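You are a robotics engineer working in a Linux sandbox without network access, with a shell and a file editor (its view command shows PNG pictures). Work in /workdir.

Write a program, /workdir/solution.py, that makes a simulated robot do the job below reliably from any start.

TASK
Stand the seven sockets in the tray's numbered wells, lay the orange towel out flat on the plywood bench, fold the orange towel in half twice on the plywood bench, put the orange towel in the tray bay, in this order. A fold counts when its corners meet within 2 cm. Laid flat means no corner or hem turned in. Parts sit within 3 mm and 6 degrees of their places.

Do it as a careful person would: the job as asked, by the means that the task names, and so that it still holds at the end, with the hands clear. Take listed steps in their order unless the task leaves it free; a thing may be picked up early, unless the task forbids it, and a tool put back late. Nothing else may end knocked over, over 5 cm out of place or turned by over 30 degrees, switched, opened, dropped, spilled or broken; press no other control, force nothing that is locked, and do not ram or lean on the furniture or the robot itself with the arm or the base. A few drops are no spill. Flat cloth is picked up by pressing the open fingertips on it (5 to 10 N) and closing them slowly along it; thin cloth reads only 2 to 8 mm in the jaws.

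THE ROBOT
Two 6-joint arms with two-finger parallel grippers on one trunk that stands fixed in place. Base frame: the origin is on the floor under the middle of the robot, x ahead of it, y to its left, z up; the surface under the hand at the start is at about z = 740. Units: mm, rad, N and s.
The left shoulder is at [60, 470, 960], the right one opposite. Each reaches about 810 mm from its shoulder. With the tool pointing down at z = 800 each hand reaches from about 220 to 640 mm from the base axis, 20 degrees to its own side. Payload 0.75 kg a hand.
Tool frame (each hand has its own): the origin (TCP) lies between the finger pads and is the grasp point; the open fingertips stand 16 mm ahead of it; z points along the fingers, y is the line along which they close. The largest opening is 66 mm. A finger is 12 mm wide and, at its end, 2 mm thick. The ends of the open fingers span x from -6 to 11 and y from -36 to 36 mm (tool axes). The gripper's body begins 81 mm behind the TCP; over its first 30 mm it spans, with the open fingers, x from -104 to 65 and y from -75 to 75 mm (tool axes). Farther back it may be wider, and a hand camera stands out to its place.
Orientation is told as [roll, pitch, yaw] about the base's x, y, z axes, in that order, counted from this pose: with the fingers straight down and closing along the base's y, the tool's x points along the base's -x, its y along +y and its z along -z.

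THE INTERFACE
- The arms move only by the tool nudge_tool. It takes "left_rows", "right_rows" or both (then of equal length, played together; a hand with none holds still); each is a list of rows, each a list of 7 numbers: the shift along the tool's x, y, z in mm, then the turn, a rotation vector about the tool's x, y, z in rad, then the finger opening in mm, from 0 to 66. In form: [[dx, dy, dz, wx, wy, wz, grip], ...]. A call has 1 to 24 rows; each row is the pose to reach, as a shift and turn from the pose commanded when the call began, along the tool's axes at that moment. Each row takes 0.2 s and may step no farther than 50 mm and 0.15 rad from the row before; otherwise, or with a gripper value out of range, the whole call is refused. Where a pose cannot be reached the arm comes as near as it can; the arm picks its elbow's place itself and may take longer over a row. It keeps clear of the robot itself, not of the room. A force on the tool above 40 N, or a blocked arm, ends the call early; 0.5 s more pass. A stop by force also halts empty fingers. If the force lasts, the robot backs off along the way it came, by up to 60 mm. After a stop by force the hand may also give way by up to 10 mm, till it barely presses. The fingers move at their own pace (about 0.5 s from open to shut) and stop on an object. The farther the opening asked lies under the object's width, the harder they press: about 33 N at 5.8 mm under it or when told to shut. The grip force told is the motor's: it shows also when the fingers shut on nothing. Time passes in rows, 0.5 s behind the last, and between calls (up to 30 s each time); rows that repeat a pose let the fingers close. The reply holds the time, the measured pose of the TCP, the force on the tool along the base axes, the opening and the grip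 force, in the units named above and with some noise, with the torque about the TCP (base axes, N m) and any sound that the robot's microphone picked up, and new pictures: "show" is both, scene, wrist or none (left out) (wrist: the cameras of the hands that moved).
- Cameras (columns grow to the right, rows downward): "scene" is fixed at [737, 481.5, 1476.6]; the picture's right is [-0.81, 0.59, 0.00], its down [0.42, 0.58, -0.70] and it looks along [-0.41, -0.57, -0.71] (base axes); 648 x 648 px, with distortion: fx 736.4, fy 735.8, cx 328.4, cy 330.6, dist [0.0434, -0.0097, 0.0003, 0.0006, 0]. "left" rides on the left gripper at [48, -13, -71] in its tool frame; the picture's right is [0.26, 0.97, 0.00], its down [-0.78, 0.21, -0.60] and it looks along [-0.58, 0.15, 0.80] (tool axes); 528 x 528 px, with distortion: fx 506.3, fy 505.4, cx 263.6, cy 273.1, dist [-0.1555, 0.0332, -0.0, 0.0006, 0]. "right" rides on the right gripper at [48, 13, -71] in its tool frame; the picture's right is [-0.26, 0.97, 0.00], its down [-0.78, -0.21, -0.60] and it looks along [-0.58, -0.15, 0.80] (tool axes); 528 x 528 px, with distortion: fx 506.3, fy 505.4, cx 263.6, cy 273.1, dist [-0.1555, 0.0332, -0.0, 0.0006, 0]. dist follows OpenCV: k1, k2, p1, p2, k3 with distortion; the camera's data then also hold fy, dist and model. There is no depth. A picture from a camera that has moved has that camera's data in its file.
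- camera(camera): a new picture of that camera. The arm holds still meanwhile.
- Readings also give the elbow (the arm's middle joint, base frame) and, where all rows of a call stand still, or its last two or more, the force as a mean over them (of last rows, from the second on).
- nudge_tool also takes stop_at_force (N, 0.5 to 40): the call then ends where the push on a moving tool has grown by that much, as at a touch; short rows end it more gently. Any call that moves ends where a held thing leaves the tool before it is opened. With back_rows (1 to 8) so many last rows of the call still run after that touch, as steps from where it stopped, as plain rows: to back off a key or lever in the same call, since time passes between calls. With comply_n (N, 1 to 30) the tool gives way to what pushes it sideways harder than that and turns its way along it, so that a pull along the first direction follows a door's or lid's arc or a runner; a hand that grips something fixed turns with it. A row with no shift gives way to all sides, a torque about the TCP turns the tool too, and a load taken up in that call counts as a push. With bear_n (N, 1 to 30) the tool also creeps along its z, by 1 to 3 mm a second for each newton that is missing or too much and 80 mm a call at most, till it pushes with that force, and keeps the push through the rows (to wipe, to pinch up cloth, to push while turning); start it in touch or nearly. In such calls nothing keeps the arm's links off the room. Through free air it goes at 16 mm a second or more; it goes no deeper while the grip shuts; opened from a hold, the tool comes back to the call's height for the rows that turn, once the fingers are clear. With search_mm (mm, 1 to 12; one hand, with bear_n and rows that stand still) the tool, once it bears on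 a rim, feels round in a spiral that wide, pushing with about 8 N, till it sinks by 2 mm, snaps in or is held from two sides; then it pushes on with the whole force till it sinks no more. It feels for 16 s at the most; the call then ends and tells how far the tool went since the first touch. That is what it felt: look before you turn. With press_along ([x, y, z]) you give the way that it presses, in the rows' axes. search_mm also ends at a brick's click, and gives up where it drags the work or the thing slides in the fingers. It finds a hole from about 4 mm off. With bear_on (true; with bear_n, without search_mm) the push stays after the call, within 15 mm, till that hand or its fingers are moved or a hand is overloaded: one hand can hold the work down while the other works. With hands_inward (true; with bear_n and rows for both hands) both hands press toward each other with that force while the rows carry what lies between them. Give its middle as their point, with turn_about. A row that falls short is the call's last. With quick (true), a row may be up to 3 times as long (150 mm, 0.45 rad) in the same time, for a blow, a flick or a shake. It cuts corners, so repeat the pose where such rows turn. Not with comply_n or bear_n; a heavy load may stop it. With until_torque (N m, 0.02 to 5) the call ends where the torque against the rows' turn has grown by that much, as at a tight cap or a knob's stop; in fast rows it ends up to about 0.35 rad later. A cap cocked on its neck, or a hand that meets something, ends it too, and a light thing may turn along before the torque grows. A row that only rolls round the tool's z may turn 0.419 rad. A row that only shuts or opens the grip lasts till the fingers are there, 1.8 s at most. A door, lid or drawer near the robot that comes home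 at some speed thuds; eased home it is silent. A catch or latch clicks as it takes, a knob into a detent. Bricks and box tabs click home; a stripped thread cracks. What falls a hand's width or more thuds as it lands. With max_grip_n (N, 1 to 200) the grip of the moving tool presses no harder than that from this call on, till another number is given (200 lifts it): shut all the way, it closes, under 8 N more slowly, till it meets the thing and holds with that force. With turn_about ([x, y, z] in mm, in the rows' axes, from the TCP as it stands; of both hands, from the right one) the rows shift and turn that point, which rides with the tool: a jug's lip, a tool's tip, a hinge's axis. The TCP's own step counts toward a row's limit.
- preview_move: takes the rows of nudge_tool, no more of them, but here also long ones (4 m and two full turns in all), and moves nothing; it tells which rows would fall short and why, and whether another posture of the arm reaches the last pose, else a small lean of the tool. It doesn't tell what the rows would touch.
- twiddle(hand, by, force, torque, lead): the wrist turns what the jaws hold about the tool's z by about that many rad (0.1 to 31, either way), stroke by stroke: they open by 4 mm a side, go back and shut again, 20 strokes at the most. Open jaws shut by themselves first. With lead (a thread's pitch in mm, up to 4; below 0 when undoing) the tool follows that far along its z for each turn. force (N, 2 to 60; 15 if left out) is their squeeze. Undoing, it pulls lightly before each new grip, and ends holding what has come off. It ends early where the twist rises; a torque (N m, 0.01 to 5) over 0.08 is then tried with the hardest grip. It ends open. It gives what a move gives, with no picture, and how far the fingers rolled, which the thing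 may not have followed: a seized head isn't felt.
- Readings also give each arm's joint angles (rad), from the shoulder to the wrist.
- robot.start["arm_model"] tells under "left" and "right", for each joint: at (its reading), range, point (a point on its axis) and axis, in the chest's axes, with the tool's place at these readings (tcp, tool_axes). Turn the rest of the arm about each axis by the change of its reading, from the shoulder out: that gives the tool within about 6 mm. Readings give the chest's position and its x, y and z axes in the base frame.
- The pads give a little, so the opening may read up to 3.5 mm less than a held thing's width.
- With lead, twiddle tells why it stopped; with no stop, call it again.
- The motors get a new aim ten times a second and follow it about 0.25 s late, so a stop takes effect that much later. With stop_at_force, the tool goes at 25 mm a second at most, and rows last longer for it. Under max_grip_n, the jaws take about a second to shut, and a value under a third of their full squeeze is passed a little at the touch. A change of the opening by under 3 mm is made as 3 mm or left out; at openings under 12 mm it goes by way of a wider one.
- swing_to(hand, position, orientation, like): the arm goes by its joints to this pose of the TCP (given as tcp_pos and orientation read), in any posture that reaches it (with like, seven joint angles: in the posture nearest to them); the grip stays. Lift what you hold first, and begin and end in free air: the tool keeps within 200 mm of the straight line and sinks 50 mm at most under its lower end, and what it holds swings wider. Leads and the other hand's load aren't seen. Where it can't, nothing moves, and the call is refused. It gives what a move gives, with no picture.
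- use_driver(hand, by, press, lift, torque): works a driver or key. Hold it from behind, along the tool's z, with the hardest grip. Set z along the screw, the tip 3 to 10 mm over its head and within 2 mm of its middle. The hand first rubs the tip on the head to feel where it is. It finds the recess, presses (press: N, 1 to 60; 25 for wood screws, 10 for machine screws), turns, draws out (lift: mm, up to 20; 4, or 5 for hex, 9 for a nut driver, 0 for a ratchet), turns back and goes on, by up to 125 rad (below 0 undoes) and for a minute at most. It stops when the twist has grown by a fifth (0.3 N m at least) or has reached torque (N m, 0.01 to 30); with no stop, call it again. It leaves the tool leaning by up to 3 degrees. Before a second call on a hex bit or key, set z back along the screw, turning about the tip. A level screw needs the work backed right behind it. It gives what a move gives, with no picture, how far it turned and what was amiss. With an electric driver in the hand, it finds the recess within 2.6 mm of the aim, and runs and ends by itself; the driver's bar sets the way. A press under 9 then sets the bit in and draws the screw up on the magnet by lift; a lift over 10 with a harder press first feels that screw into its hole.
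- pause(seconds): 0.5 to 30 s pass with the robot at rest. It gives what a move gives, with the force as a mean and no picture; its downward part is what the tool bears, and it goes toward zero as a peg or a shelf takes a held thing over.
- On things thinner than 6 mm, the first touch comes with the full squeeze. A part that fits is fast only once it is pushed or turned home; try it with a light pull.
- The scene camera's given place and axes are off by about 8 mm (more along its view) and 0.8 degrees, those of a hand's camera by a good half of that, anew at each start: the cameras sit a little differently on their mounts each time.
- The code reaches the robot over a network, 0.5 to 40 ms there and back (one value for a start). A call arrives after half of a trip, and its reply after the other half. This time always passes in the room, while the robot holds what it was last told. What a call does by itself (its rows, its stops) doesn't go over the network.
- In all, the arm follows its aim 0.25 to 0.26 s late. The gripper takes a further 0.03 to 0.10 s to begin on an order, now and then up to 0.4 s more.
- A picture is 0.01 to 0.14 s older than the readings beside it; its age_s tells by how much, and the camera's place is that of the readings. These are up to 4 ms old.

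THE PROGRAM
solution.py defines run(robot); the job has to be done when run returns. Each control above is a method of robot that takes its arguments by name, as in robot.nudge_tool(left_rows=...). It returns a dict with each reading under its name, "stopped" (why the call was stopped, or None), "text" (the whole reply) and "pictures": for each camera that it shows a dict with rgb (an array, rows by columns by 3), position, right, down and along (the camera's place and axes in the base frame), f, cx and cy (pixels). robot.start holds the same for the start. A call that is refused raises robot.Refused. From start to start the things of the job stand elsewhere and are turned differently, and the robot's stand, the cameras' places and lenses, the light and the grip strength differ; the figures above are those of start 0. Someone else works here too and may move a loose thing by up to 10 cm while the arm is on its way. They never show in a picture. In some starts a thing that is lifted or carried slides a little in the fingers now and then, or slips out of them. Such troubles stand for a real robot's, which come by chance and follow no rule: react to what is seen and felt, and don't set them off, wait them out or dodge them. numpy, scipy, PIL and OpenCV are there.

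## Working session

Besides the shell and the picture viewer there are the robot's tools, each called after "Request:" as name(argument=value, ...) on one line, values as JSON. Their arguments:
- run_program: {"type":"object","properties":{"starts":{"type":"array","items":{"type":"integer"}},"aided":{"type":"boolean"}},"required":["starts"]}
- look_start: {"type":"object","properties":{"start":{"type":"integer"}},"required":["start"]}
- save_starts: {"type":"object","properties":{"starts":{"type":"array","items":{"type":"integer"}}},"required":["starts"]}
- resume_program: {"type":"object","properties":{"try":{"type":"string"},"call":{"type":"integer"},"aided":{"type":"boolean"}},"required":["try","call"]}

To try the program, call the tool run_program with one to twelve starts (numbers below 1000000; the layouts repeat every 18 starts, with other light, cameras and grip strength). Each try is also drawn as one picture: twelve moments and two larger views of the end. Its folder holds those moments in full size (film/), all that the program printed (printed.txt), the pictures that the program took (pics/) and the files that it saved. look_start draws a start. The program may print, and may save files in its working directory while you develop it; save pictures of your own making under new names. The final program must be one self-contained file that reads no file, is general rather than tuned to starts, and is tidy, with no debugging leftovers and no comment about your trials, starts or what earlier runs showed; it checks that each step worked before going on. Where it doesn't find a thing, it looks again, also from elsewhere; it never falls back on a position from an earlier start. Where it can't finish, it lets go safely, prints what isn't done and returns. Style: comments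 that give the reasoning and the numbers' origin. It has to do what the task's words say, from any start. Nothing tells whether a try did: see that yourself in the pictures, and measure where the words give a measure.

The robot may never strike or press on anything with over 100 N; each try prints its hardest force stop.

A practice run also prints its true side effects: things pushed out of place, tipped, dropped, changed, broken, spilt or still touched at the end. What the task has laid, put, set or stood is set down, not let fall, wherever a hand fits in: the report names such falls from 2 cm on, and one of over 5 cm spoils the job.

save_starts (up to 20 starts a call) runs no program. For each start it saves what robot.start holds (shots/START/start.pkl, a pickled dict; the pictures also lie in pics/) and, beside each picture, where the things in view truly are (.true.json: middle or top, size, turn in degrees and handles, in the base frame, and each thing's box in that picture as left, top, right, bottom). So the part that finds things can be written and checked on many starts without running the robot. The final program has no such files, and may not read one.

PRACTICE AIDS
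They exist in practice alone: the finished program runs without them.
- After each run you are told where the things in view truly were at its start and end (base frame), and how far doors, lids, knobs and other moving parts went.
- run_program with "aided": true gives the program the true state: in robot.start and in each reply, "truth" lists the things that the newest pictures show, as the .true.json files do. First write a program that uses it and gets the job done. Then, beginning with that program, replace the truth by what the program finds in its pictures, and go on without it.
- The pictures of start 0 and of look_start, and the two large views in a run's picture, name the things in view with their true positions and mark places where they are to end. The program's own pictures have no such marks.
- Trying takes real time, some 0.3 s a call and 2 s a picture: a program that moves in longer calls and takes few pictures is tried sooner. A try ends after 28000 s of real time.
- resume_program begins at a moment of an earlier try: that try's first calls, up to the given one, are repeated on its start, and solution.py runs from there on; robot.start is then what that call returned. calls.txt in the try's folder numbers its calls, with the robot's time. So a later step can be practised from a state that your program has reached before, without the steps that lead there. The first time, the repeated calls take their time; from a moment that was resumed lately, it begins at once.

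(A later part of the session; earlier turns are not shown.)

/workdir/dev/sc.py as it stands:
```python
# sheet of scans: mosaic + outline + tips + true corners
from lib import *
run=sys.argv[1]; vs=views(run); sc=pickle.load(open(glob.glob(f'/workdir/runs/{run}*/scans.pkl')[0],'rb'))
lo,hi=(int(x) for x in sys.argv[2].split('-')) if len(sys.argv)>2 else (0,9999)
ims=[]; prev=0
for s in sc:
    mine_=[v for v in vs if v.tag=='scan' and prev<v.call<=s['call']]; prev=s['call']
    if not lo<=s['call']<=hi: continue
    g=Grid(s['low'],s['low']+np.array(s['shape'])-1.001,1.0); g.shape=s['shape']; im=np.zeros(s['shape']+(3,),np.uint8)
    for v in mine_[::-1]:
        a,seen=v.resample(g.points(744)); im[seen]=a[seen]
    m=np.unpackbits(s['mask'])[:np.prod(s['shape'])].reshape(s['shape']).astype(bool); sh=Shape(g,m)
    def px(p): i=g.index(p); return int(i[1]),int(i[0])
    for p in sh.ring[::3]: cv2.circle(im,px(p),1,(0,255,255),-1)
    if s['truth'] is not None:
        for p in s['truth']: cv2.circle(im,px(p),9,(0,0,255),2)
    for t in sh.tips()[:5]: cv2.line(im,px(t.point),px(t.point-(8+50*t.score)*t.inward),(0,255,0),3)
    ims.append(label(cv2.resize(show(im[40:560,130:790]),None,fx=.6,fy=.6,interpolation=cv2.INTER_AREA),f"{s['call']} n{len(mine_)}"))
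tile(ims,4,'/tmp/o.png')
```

```bash
cd /workdir; cat > dev/lg.sh <<'E'
#!/bin/bash
# short log: lg.sh RUN [from-call]
f=$(ls -d /workdir/runs/$1*|head -1)/log.txt
awk -v n=${2:-0} '{c=substr($1,2)+0; if (c>=n || $1 !~ /^\[/) print}' $f | grep -v "   tip\|   sink" | grep -v "   mv" | sed 's/\.0\([],]\)/\1/g; s/array//g; s/  */ /g' | cut -c1-${3:-190}
awk -v n=${2:-0} '{c=substr($1,2)+0; if (c>=n) print}' $f | grep "reach\|stopped" | sed 's/goal-p.*gap/gap/; s/; the commanded.*//' | cut -c1-150
E
chmod +x dev/lg.sh; dev/lg.sh 016; cd dev; python3 sc.py 016
```

```text
[246 359s] restored /workdir/runs/011_start7/ck_sockets.pkl
[250 366s] SCAN area 0.25 open 0.27 top 803.00 [[545, -319, 743], [582, -208, 743], [345, -310, 743], [519, -436, 743]] [117. 258. 215.6 119.6]
[250 366s] flaws 194.39
[250 366s] PAIR 0.00 None
[261 385s] pinch right miss [0.4 1. 0.7] tip [ 365.8 -296.3 739.1] lean 0.00 force 26.00 -1.10 GAP 2.70
[274 418s] SCAN area 0.46 open 0.48 top 770.00 [[626, -525, 750], [482, -452, 743], [298, -132, 756], [514, -305, 748]] [161.6 369. 276.2 247.3]
[274 418s] flaws 121.05
[274 418s] PAIR 0.00 None
[284 442s] pinch right miss [-0.1 0. -0.1] tip [ 313.2 -153.1 738.9] lean 0.00 force 24.90 25.40 GAP 2.70
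[295 465s] SCAN area 0.47 open 0.51 top 779.00 [[573, -557, 750], [468, -400, 743], [305, -121, 763], [491, -311, 743]] [189.6 322.9 265.9 259.7]
[295 465s] flaws 122.59
[295 465s] PAIR 0.00 None
[302 487s] pinch right miss [-1.3 -1.5 -0.6] tip [ 308.1 -147.4 743.6] lean 0.00 force 9.70 8.60 GAP 6.50
[311 512s] SCAN area 0.46 open 0.47 top 771.00 [[582, -537, 750], [441, -404, 743], [301, -113, 767], [412, -306, 743]] [194.7 322.9 223.1 287.5]
[311 512s] flaws 133.02
[311 512s] PAIR 0.26 [([ 295.2, -103.5, 740. ]), ([ 580.9, -536.7, 740. ])]
[318 534s] pinch left miss [-0.4 -2. 2.2] tip [ 311.6 -125.4 740.7] lean 0.28 force 5.70 3.30 GAP 4.10
[327 552s] pinch right miss [-1.2 -0.5 -0.9] tip [ 571.4 -519. 738. ] lean 0.00 force 9.80 10.70 GAP 3.70
[330 559s] taut 495.69 [([ 2.4, -4.4, -0.1]), ([-3.3, 2.9, -3.5])]
[331 559s] TOWEL taut [[446, -662, 1104], [455, -500, 868], [439, -135, 1072], [463, -302, 871]] open 0.21 top 1104.00 sides [286.4 418.5 262.4 429.1] [3.7, 2.4]
[341 580s] SCAN area 0.57 open 0.60 top 762.00 [[286, -653, 753], [522, -483, 745], [272, -127, 753], [511, -282, 743]] [291.5 434.8 284.5 434.4]
[341 580s] flaws 135.15
[341 580s] PAIR 0.00 None
[354 602s] pinch right miss [-0.4 0. -0.1] tip [ 295.2 -629.5 737.9] lean 0.00 force 11.70 0.00 GAP 2.70
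[365 624s] SCAN area 0.25 open 0.29 top 790.00 [[300, -140, 747], [417, -377, 766], [607, -399, 743], [555, -457, 743]] [264.1 192.6 77.2 406.7]
[365 624s] flaws 156.64
[365 624s] PAIR 0.00 None
[377 650s] pinch right miss [-0.3 -0.2 -0.7] tip [ 319.9 -156.7 739.2] lean 0.00 force 22.80 -0.30 GAP 4.40
[386 670s] SCAN area 0.51 open 0.53 top 769.00 [[309, -117, 755], [399, -307, 743], [658, -507, 755], [478, -506, 761]] [209.7 328.2 180.1 423.7]
[386 670s] flaws 121.89
[386 670s] PAIR 0.00 None
[393 688s] pinch right miss [0. 1. 0.2] tip [ 317.9 -139.7 739.1] lean 0.00 force 8.70 9.50 GAP 4.80
[402 708s] SCAN area 0.51 open 0.52 top 774.00 [[322, -112, 747], [416, -294, 743], [643, -511, 759], [469, -484, 743]] [204. 315.2 176.8 399.5]
[402 708s] flaws 111.00
[402 708s] PAIR 0.00 None
[409 725s] pinch right miss [0.3 0.5 0.7] tip [ 322.7 -137.6 739.1] lean 0.00 force 10.90 12.00 GAP 3.70
[414 741s] Traceback (most recent call last):
 File "solution.py", line 1584, in run
 try: experiment(Spy(robot))
 ~~~~~~~~~~^^^^^^^^^^^^
 File "solution.py", line 1616, in experiment
 s = c.spread(); dbg('box', s.box())
 File "solution.py", line 1521, in spread
 raise Stuck("the towel does not lie flat")
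<run_path>.Stuck: the towel does not lie flat

[414 741s] real time 612.08
[258 379s]    mv r tip [ 364.5 -297.5  738.9] gap 59.50 stopped in row 2 (right hand): the force on the tool passed its limit at 40 N (the readings ar
[260 383s]    mv r tip [ 364.6 -293.9  739.1] gap 17.00 stopped in row 8 (right hand): the force on the tool passed its limit at 40 N (the readings ar
[282 437s]    mv r tip [ 314.  -152.6  739.2] gap 23.10 stopped in row 8 (right hand): the held thing left the tool
[349 594s]    mv r tip [ 296.2 -630.6  737.9] gap 34.30 stopped in row 6 (right hand): the force on the tool passed its limit at 40 N (the readings ar
[350 596s]    mv r tip [ 296.4 -630.7  737.8] gap 34.30 stopped in row 3 (right hand): the force on the tool passed its limit at 40 N (the readings ar
[353 600s]    mv r tip [ 295.4 -630.2  738.1] gap 25.20 stopped in row 3 (right hand): the held thing left the tool
[374 642s]    mv r tip [ 319.8 -157.   739.1] gap 29.20 stopped in row 7 (right hand): the force on the tool passed its limit at 40 N (the readings ar
[376 645s]    mv r tip [ 319.7 -157.   739.2] gap 24.80 stopped in row 3 (right hand): the force on the tool passed its limit at 40 N (the readings ar
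```

View /tmp/o.png

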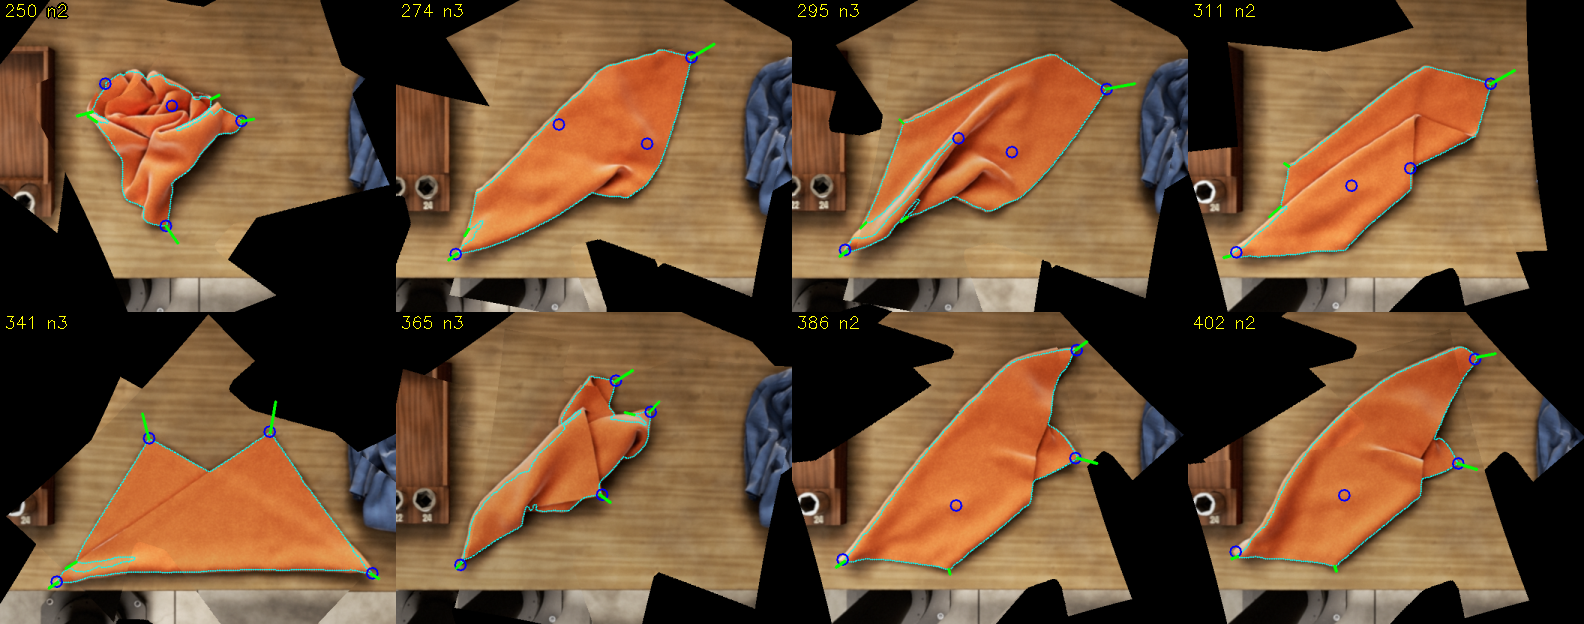

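```bash
cd /workdir && wc -l src/*.py dev/*.py dev/*.sh && cat src/a_geometry.py
```

```text
   275 src/a_geometry.py
   249 src/b_arm.py
   188 src/c_tray.py
   130 src/d_cell.py
   386 src/e_sockets.py
   293 src/f_towel.py
    93 dev/base0.py
    13 dev/c1.py
    85 dev/c2.py
    21 dev/c3.py
    33 dev/c4.py
    27 dev/c5.py
    18 dev/c6.py
     8 dev/c7.py
    25 dev/e1.py
    17 dev/e2.py
    23 dev/e3.py
    35 dev/e4.py
    22 dev/e5.py
    13 dev/e6.py
    11 dev/f1.py
    40 dev/f2.py
    11 dev/f3.py
    70 dev/harness.py
    25 dev/j1.py
    34 dev/lib.py
    14 dev/names.py
    18 dev/p1.py
    16 dev/plot.py
    15 dev/q.py
    21 dev/s1.py
    18 dev/s2.py
    23 dev/s3.py
    13 dev/s4.py
    19 dev/sc.py
    27 dev/t1.py
    19 dev/t2.py
    27 dev/t3.py
     4 dev/t4.py
    13 dev/t5.py
    22 dev/tw.py
     9 dev/v1.py
    10 dev/v2.py
     9 dev/v3.py
    40 dev/vis.py
     5 dev/lg.sh
     2 dev/mk.sh
  2489 total
import cv2
import numpy as np
from scipy import ndimage
from scipy.spatial.transform import Rotation

# ======================================================================================
# Geometry and pictures
# ======================================================================================

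BENCH = 740.0                       # height of the bench top; calibration takes up any offset
TIP = 16.0                          # the fingertips stand this far ahead of the TCP
OPEN = 66.0                         # largest opening of the fingers
UP = np.array([0.0, 0.0, 1.0])
FINGERS_DOWN = np.diag([-1.0, 1.0, -1.0])   # tool axes (columns) at roll = pitch = yaw = 0


class Stuck(Exception):
    """A step cannot be finished; the text says why."""


def norm(v):
    return float(np.linalg.norm(v))


def unit(v):
    return np.asarray(v, float) / max(norm(v), 1e-9)


def turn(vector):
    """Rotation matrix of a rotation vector."""
    return cv2.Rodrigues(np.array(vector, float))[0]


def turn_vector(matrix):
    return Rotation.from_matrix(matrix).as_rotvec()


def heading(angle):
    """Level unit vector at this angle from the base's x."""
    return np.array([np.cos(angle), np.sin(angle), 0.0])


def bearing(v):
    return float(np.arctan2(v[1], v[0]))


def wrap(angle, period=2 * np.pi):
    return (angle + period / 2) % period - period / 2


def at(xy, z):
    return np.array([xy[0], xy[1], z], float)


def tool_axes(yaw, lean=0.0, towards=None):
    """Fingers down and turned by yaw, then leant so that they point towards a bearing.

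    Leaning towards the yaw itself (the default) keeps the closing line level.
    """
    towards = yaw if towards is None else towards
    return turn(lean * heading(towards - np.pi / 2)) @ turn(yaw * UP) @ FINGERS_DOWN


def lean_and_yaw(axes):
    """The inverse of tool_axes: the lean as a rotation vector, and the yaw."""
    swing = np.cross(-UP, axes[:, 2])
    lean = unit(swing) * np.arctan2(norm(swing), -axes[2, 2])
    return lean, bearing((turn(-lean) @ axes @ FINGERS_DOWN)[:, 0])


def peaks(scores, apart, least=-np.inf):
    """Indices of a map's local maxima, the highest first."""
    found = np.argwhere((scores == ndimage.maximum_filter(scores, 2 * apart + 1)) & (scores > least))
    return sorted(map(tuple, found), key=lambda index: -scores[index])


class View:
    """A picture with its camera's place (pos), axes (rows: right, down, along) and lens."""

    def __init__(self, data):
        self.rgb = np.asarray(data["rgb"])
        self.pos = np.array(data["position"], float)
        self.axes = Rotation.from_matrix([data["right"], data["down"], data["along"]]).as_matrix()
        self.focal = np.array([data["f"], data.get("fy", data["f"])], float)
        self.centre = np.array([data["cx"], data["cy"]], float)
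        self.dist = np.array(data.get("dist", np.zeros(5)), float)
        self.free = np.ones(self.rgb.shape[:2], bool)   # False where the fingers hide the room
        self.edge_maps = {}

    def placed(self, pos, axes):
        other = object.__new__(View)
        other.__dict__.update(self.__dict__, pos=pos, axes=axes)
        return other

    def moved(self, step, pivot):
        """The camera turned by step[:3] about pivot and shifted by step[3:]."""
        spin = turn(step[:3])
        return self.placed(pivot + spin @ (self.pos - pivot) + step[3:], self.axes @ spin.T)

    def project(self, points):
        """Pixels of points; those behind the camera or far off its axis land far outside."""
        local = (np.asarray(points, float) - self.pos) @ self.axes.T
        depth = np.maximum(local[..., 2], 1e-3)
        x, y = local[..., 0] / depth, local[..., 1] / depth
        outside = x * x + y * y > 1.0
        x, y = np.where(outside, 0, x), np.where(outside, 0, y)
        k1, k2, p1, p2, k3 = self.dist
        r = x * x + y * y
        bulge = 1 + r * (k1 + r * (k2 + r * k3))
        bent = np.stack([x * bulge + 2 * p1 * x * y + p2 * (r + 2 * x * x),
                         y * bulge + 2 * p2 * x * y + p1 * (r + 2 * y * y)], -1)
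        return np.where(outside[..., None], -1e4, bent * self.focal + self.centre)

    def rays(self, pixels):
        bent = (np.reshape(pixels, (-1, 1, 2)) - self.centre) / self.focal
        flat = cv2.undistortPoints(bent.astype(float), np.eye(3), self.dist)[:, 0]
        return (np.c_[flat, np.ones(len(flat))] @ self.axes).reshape(np.shape(pixels)[:-1] + (3,))

    def hit(self, pixels, z):
        """Where the pixels' rays meet the level plane at height z."""
        rays = self.rays(pixels)
        return self.pos + rays * (z - self.pos[2]) / rays[..., 2:]

    def sees(self, pixels, margin=2):
        rows, columns = self.free.shape
        u, v = np.moveaxis(np.rint(pixels).astype(int), -1, 0)
        inside = (u >= margin) & (u < columns - margin) & (v >= margin) & (v < rows - margin)
        return inside & self.free[np.clip(v, 0, rows - 1), np.clip(u, 0, columns - 1)]

    def hide(self, points, margin=5):
        """Mark what lies behind a convex body, given by points on it, as not seen."""
        pixels = self.project(points).reshape(-1, 2)
        pixels = pixels[pixels[:, 0] > -1e3].astype(np.int32)
        if len(pixels) > 2:
            body, hull = np.zeros(self.free.shape, np.uint8), cv2.convexHull(pixels)
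            cv2.polylines(cv2.fillConvexPoly(body, hull, 1), [hull], True, 1, 2 * margin)
            self.free = self.free & (body == 0)

    def resample(self, points, image=None):
        """The picture (or a map of its size) at a grid of points, and which of them it shows."""
        pixels = self.project(points).astype(np.float32)
        image = self.rgb if image is None else image
        values = cv2.remap(image, pixels[..., 0], pixels[..., 1], cv2.INTER_LINEAR,
                           borderMode=cv2.BORDER_REPLICATE)
        return values, self.sees(pixels)

    def rectified(self, grid, z):
        """The picture as a map of the level plane at height z; it has no camera."""
        flat = self.placed(None, None)
        (flat.rgb, flat.free), flat.edge_maps = self.resample(grid.points(z)), {}
        return flat

    def grey(self):
        grey = cv2.GaussianBlur(self.rgb.astype(np.float32) @ np.float32([0.45, 0.35, 0.2]), (0, 0), 0.7)
        return grey / max(float(np.median(grey[self.free])), 20.0)

    def redness(self, blur=1.0):
        """Hue between yellow (0) and red (1): about 0.4 for plywood, 0.65 for tray and towel."""
        r, g, b = cv2.split(cv2.GaussianBlur(self.rgb.astype(np.float32), (0, 0), blur))
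        return np.clip((r - g) / np.maximum(r - b, 0.15 * r + 4), 0, 1)

    def orange(self, tray):
        """0 on plywood, about 1 on the towel, whose red exceeds its green by some 100 levels."""
        r, g, _ = cv2.split(cv2.GaussianBlur(self.rgb.astype(np.float32), (0, 0), 0.8))
        warm = (r - g)[self.free & (r - g > 15)]
        wood = min(np.percentile(warm, 30), 48) if warm.size else 35
        beside = self.placed(self.pos, self.axes)
        beside.hide(tray.corners(), 3)      # the tray's wood is half way to orange
        return ((r - g - wood) / (100 - wood) - 0.4 * (self.free & ~beside.free)).astype(np.float32)

    def edges(self, blur):
        """Each pixel's edge as a complex number: strength (0 to 1) and its normal's angle doubled."""
        if blur not in self.edge_maps:
            r, g, b = cv2.split(cv2.GaussianBlur(np.log(self.rgb + np.float32(20)), (0, 0), blur))
            slopes = [cv2.Sobel(c, -1, 1, 0) + 1j * cv2.Sobel(c, -1, 0, 1) for c in ((r + g + b) / 3, r - b)]
            doubled = (slopes[0] ** 2 + 2 * slopes[1] ** 2) * (blur / 8) ** 2
            strength = np.sqrt(np.abs(doubled)) + 1e-6
            self.edge_maps[blur] = doubled / (strength * (strength + 0.03))
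        return self.edge_maps[blur]

    def agreement(self, points, ahead, blur):
        """How well rows of model edges (from points to ahead) lie on the picture's: -1 to 1."""
        pixels, edges = self.project(points), self.edges(blur)
        normal = (self.project(ahead) - pixels) @ [1j, -1]
        u, v = np.moveaxis(pixels.astype(np.float32), -1, 0)
        found = cv2.remap(np.dstack([edges.real, edges.imag]).astype(np.float32), u, v, cv2.INTER_LINEAR) @ [1, 1j]
        return ((found * normal.conj() ** 2).real / (np.abs(normal) ** 2 + 1e-9) * self.sees(pixels)).mean(-1)


class Grid:
    """A rectangle of the bench, sampled so that map[i, j] lies at low + step * (i, j)."""

    def __init__(self, low, high, step):
        self.low, self.step = np.array(low[:2], float), step
        self.shape = tuple(int(n) for n in np.ceil((np.array(high[:2]) - self.low) / step) + 1)

    def points(self, z):
        xy = self.place(np.stack(np.indices(self.shape), -1))
        return np.dstack([xy, np.full(self.shape, float(z))])

    def place(self, index):
        return self.low + self.step * np.asarray(index, float)

    def index(self, points):
        return (np.asarray(points)[..., :2] - self.low) / self.step

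    def read(self, values, points, outside=0.0):
        index = np.moveaxis(np.atleast_2d(self.index(points)), -1, 0)
        found = ndimage.map_coordinates(np.asarray(values, np.float32), index, order=1, cval=outside)
        return found.reshape(np.shape(points)[:-1])


class Outline:
    """Sample points of a model's edges, each with the edge's direction and a way across it."""

    def __init__(self):
        self.points, self.along, self.across = np.zeros((3, 0, 3))

    def add(self, points, along, across):
        self.points = np.vstack([self.points, points])
        self.along = np.vstack([self.along, np.broadcast_to(along, np.shape(points))])
        self.across = np.vstack([self.across, np.broadcast_to(across, np.shape(points))])

    def line(self, a, b, across, count, trim=0.08):
        part = np.linspace(trim, 1 - trim, count)[:, None]
        self.add((1 - part) * a + part * b, unit(np.subtract(b, a)), across)

    def circle(self, centre, radius, count, axes=np.eye(3)):
        angle = np.arange(count) * 2 * np.pi / count
        out = np.c_[np.cos(angle), np.sin(angle), 0 * angle] @ axes.T
        self.add(centre + radius * out, np.cross(axes[:, 2], out), out)

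    def seek(self, view, image, reach, rising=True):
        """Look across each point, up to reach pixels either way, for the image's edge.

        With rising, only edges count at which the image grows in the direction across.
        Returns the edges' pixels, their normals and their strength (0 where there is none).
        """
        pixels = view.project(self.points)
        tangent = view.project(self.points + 0.3 * self.along) - pixels
        normal = tangent[:, ::-1] * [1, -1] / (np.linalg.norm(tangent, axis=1)[:, None] + 1e-9)
        side = ((view.project(self.points + 0.3 * self.across) - pixels) * normal).sum(1)
        normal *= np.sign(side)[:, None]
        offsets = np.arange(-reach - 1.5, reach + 1.6, 0.5)
        probes = pixels[:, None] + offsets[:, None] * normal[:, None]
        slide = normal[:, None, ::-1] * [1, -1]     # averaging along the edge quietens the grain
        profile = sum(ndimage.map_coordinates(image, np.moveaxis(probes + k * slide, -1, 0)[::-1], order=1)
                      for k in (-1, 0, 1)) / 3
        slope = profile[:, 4:] - profile[:, :-4]
        slope = slope if rising else np.abs(slope)
        rows, peak = np.arange(len(slope)), slope[:, 1:-1].argmax(1) + 1
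        before, top, after = slope[rows, peak - 1], slope[rows, peak], slope[rows, peak + 1]
        fine = np.clip(0.5 * (before - after) / (before - 2 * top + after - 1e-9), -1, 1)
        offset = offsets[peak + 2] + 0.5 * fine
        found = view.sees(probes[:, 0]) & view.sees(probes[:, -1]) & (top >= before) & (top >= after)
        return pixels + offset[:, None] * normal, normal, np.where(found, np.maximum(top, 0), 0)


def robust_fit(misses, start, spread, width):
    """Improve parameters so that misses(parameters), in pixels, vanish.

    Misses well beyond width count as outliers; spread is how far from zero each parameter is
    expected. Returns the parameters, the misses left and the data's information matrix.
    """
    first = misses(start)
    slopes = np.array([(misses(start + 1e-2 * step) - first) / 1e-2 for step in np.diag(spread)]).T
    left = first
    for stage in (2.0, 1.5, 1.2, 1.0, 1.0):
        weight = 1 / (1 + (left / (width * stage)) ** 2) ** 2
        information = slopes.T @ (slopes * weight[:, None])
        step = -np.linalg.solve(information + np.eye(len(start)), slopes.T @ (first * weight) + start / spread)
        left = first + slopes @ step
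    return start + step * spread, left, information / np.outer(spread, spread)
```

```bash
cd /workdir && cat src/b_arm.py
```

```text
# ======================================================================================
# The arms
# ======================================================================================

# Tool axes (columns) in the frame of the last link, whose x runs along the fingers.
LINK_TO_TOOL = np.array([[0.0, 0, 1], [0, 1, 0], [-1, 0, 0]])
X_AXIS, Y_AXIS = np.eye(3)[:2]
ROW_MM, ROW_RAD, ROWS = 46.0, 0.135, 24     # a little under nudge_tool's limits

# What lies between the readings and the truth, with the spread to be expected of each.
# Shoulder and elbow are nearly true; the degrees that the tool is off come from the wrist.
JOINTS, TOOL_SHIFT, BASE_SHIFT, CAMERA_TURN = slice(0, 6), slice(6, 9), slice(9, 12), slice(12, 15)
ERROR_SPREAD = np.r_[[0.01] * 3, [0.04] * 3, [5.0] * 3, 3.0, 3.0, 6.0, [0.007] * 3]


def finger_points(opening):
    """Points on the two fingers, which taper to their tips (tool axes; measured in pictures)."""
    return np.array([[(x * (5.4 + 0.19 * s), side * (opening / 2 + y * (2.5 + 0.45 * s)), TIP - s)
                      for s in range(0, 71, 5) for x in (-1, 0, 1) for y in (0, 0.5, 1)] for side in (-1, 1)])


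class Arm:
    """One arm's kinematics, calibration and last command.

    Poses are (position, axes) of the TCP. A read pose is one as the motors tell it; all
    other poses are true ones, in the frame that the calibration shares between the cameras.
    """

    def __init__(self, name, start):
        self.name = name
        self.side = 1 if name == "left" else -1
        model = start["arm_model"][name]
        shoulder, elbow, wrist = (np.array(model["point"][j]) for j in (1, 3, 5))
        self.shoulder = np.array(start["chest position"]) + shoulder @ np.array(start["chest axes"])
        self.upper, self.fore, self.hand = norm(elbow - shoulder), norm(wrist - elbow), norm(model["tcp"] - wrist)
        self.errors = np.zeros(len(ERROR_SPREAD))
        self.note(start)
        self.command = self.read
        self.grip = OPEN
        # The camera's given mount, and its place as the fingertips in its pictures tell it.
        view = View(start["pictures"][name])
        self.mount_pos = self.read[1].T @ (view.pos - self.read[0])
        self.mount_axes = view.axes @ self.read[1]
        self.camera_pos = self.mount_pos.copy()

    def note(self, reply):
        def field(key):
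            return reply[f"{self.name}_{key}"]
        axes = Rotation.from_euler("xyz", field("orientation")).as_matrix() @ FINGERS_DOWN
        self.read = (np.array(field("tcp_pos"), float), axes)
        self.gap = float(field("finger_gap"))
        self.force = np.array(field("ft_force"), float)

    def angles(self, pos, axes):
        """Swing, rise of upper arm and forearm, and the wrist's roll, bend and spin."""
        wrist = pos - self.hand * axes[:, 2] - self.shoulder
        span = min(norm(wrist), self.upper + self.fore - 0.01)
        rise = np.arctan2(wrist[2], norm(wrist[:2]))

        def corner(near, far):
            return np.arccos(np.clip((near ** 2 + span ** 2 - far ** 2) / (2 * near * span), -1, 1))
        swing, fore = bearing(wrist), rise - corner(self.fore, self.upper)
        m = (turn(swing * UP) @ turn(-fore * Y_AXIS)).T @ axes @ LINK_TO_TOOL.T
        return np.array([swing, rise + corner(self.upper, self.fore), fore, np.arctan2(m[1, 0], -m[2, 0]),
                         np.arccos(np.clip(m[0, 0], -1, 1)), np.arctan2(m[0, 1], m[0, 2])])

    def forward(self, angles):
        swing, upper, fore, roll, bend, spin = angles
        out = self.upper * np.cos(upper) + self.fore * np.cos(fore)
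        wrist = out * heading(swing) + (self.upper * np.sin(upper) + self.fore * np.sin(fore)) * UP
        axes = (turn(swing * UP) @ turn(-fore * Y_AXIS) @ turn(roll * X_AXIS) @ turn(bend * Y_AXIS)
                @ turn(spin * X_AXIS) @ LINK_TO_TOOL)
        return self.shoulder + wrist + self.hand * axes[:, 2], axes

    def true_pose(self, read, errors=None):
        errors = self.errors if errors is None else errors
        pos, axes = self.forward(self.angles(*read) + errors[JOINTS])
        return pos + axes @ errors[TOOL_SHIFT] + errors[BASE_SHIFT], axes

    def read_pose(self, pos, axes):
        pos = pos - axes @ self.errors[TOOL_SHIFT] - self.errors[BASE_SHIFT]
        return self.forward(self.angles(pos, axes) - self.errors[JOINTS])

    @property
    def pose(self):
        """Where the tool is."""
        return self.true_pose(self.read)

    @property
    def goal(self):
        """Where the tool is told to be; the soft joints stop some millimetres off it."""
        return self.true_pose(self.command)

    @property
    def tip(self):
        pos, axes = self.pose
        return pos + TIP * axes[:, 2]

    def calibrated(self, view, errors=None):
        """A picture of this hand's camera, with the camera at its true place."""
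        errors = self.errors if errors is None else errors
        axes = view.axes.T @ self.mount_axes
        pos, axes = self.true_pose((view.pos - axes @ self.mount_pos, axes), errors)
        return view.placed(pos + axes @ self.camera_pos, self.mount_axes @ turn(errors[CAMERA_TURN]) @ axes.T)

    def hide_fingers(self, view, opening):
        on_hand = view.placed(self.camera_pos, self.mount_axes)
        for finger in finger_points(opening):
            on_hand.hide(finger, 6)
        view.free = on_hand.free
        return view

    def outward(self, point):
        """Bearing of a point as seen from the shoulder."""
        return bearing(at(point, 0) - self.shoulder)

    def reaches(self, pos, axes, slack=20.0):
        """True if the pose leaves the elbow some slack and the wrist clear of its limits.

        The upper arm stays 0.154 rad over the level at least. The wrist bends by 2.2 rad and
        spins by 3.05 rad at most; nearly straight, its two rolls would swing wildly.
        """
        span = norm(pos - axes @ (self.errors[TOOL_SHIFT] + self.hand * UP) - self.errors[BASE_SHIFT] - self.shoulder)
        if not 200 < span < self.upper + self.fore - slack:
            return False
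        _, upper, _, roll, bend, spin = self.angles(pos, axes)
        return upper > 0.16 + 0.0015 * slack and abs(roll) < 1.3 and 0.25 < bend < 2.05 and abs(spin) < 2.85

    def holding_pose(self, tip, yaw, towards=None, least=0.0, most=1.4, slack=20.0):
        """The most upright pose that brings the fingertips to a point, or None."""
        for lean in np.arange(least, most + 1e-6, 0.02):
            axes = tool_axes(yaw, lean, towards)
            if self.reaches(tip - TIP * axes[:, 2], axes, slack):
                return tip - TIP * axes[:, 2], axes
        return None

    def glide(self, start, end, step=ROW_MM, count=None):
        """Poses along a straight line; the spin keeps within the wrist's range on the way."""
        (lean_a, yaw_a), (lean_b, yaw_b) = lean_and_yaw(start[1]), lean_and_yaw(end[1])
        out_a, out_b = self.outward(start[0]), self.outward(end[0])
        yaw_a, yaw_b = out_a + wrap(yaw_a - out_a), out_b + wrap(yaw_b - out_b)
        sweep = np.hypot(norm(lean_b - lean_a), 1.15 * (yaw_b - yaw_a))
        count = count or max(1, int(np.ceil(max(norm(end[0] - start[0]) / step, sweep / (0.9 * ROW_RAD)))))
        return [(start[0] + k * (end[0] - start[0]),
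                 turn(lean_a + k * (lean_b - lean_a)) @ turn((yaw_a + k * (yaw_b - yaw_a)) * UP) @ FINGERS_DOWN)
                for k in np.arange(1, count + 1) / count]


class Hands:
    """Moves the two arms to true poses and takes calibrated pictures."""

    def __init__(self, robot):
        self.robot = robot
        self.left, self.right = Arm("left", robot.start), Arm("right", robot.start)
        self.arms = (self.left, self.right)
        self.scene_place = None     # the scene camera's true place and axes, once known

    def other(self, arm):
        return self.right if arm is self.left else self.left

    def note(self, reply):
        for arm in self.arms:
            arm.note(reply)
        return reply

    def play(self, paths, grips=None, **options):
        """Run the arms through lists of poses, together. Returns why it stopped, or None.

        grips gives an arm's new opening, as one number or as one for each pose.
        """
        count = max(len(path) for path in paths.values())
        plans = {}
        for arm, path in paths.items():
            grip = np.broadcast_to((grips or {}).get(arm, arm.grip), len(path))
            plan = [(arm.read_pose(*pose), float(np.clip(g, 0, OPEN))) for pose, g in zip(path, grip)]
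            plans[arm] = plan + plan[-1:] * (count - len(plan))
        plans = self.within_limits(plans)
        for first in range(0, len(next(iter(plans.values()))), ROWS):
            rows = {}
            for arm, plan in plans.items():
                pos, axes = arm.command
                rows[arm.name + "_rows"] = [
                    [*map(float, axes.T @ (p - pos)), *map(float, turn_vector(axes.T @ a)), grip]
                    for (p, a), grip in plan[first:first + ROWS]]
                arm.command, arm.grip = plan[first:first + ROWS][-1]
            reply = self.note(self.robot.nudge_tool(**rows, **options))
            dbg_move(self, plans, reply, options)  #DBG
            if reply["stopped"] or "bear_n" in options:
                for arm in plans:       # the robot has shifted the command to where the tool is
                    arm.command = arm.read
            if reply["stopped"]:
                return reply["stopped"]
        return None

    @staticmethod
    def within_limits(plans):
        """Cut rows that are too long into equal parts, alike for both arms."""
        last = {arm: arm.command for arm in plans}
        out = {arm: [] for arm in plans}
        for rows in zip(*plans.values()):
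            steps = {arm: (pose[0] - last[arm][0], turn_vector(pose[1] @ last[arm][1].T))
                     for arm, (pose, _) in zip(plans, rows)}
            parts = 1 + int(max(max(norm(shift) / 49.5, norm(spin) / 0.148) for shift, spin in steps.values()))
            for arm, (pose, grip) in zip(plans, rows):
                shift, spin = steps[arm]
                out[arm] += [((last[arm][0] + k * shift, turn(k * spin) @ last[arm][1]), grip)
                             for k in np.arange(1, parts + 1) / parts]
                last[arm] = pose
        return out

    def move(self, arm, *poses, grip=None, step=ROW_MM, **options):
        """Move one arm in straight lines through the poses, and let it come to rest."""
        path = [arm.goal]
        for pose in poses:
            path += arm.glide(path[-1], pose, step)
        return self.play({arm: path[1:] + path[-1:]}, None if grip is None else {arm: grip}, **options)

    def creep(self, arm, pose, way, stops, **options):
        """Come to a pose along a direction, halting at these distances before it.

        Friction leaves the joints behind their command by much the same amount as long as they
        keep their direction, so each step adds the lag that the last one left.
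        """
        for distance in stops:
            (pos, axes), (goal_pos, goal_axes) = arm.pose, arm.goal
            self.move(arm, (pose[0] - distance * way + goal_pos - pos, goal_axes @ axes.T @ pose[1]), step=20, **options)
        return arm.pose[0] - pose[0]

    def shift(self, arm, offset, **options):
        pos, axes = arm.goal
        return self.move(arm, (pos + offset, axes), **options)

    def set_grip(self, arm, grip, rows=1, **options):
        return self.play({arm: [arm.goal] * rows}, {arm: grip}, **options)

    def wait(self, seconds):
        self.note(self.robot.pause(seconds=seconds))

    def picture(self, camera):
        return View(self.robot.camera(camera=camera)["pictures"][camera])

    def look(self, arm):
        return arm.hide_fingers(arm.calibrated(self.picture(arm.name)), arm.gap)

    def look_scene(self):
        view = self.picture("scene")
        return view.placed(*self.scene_place) if self.scene_place else view
```

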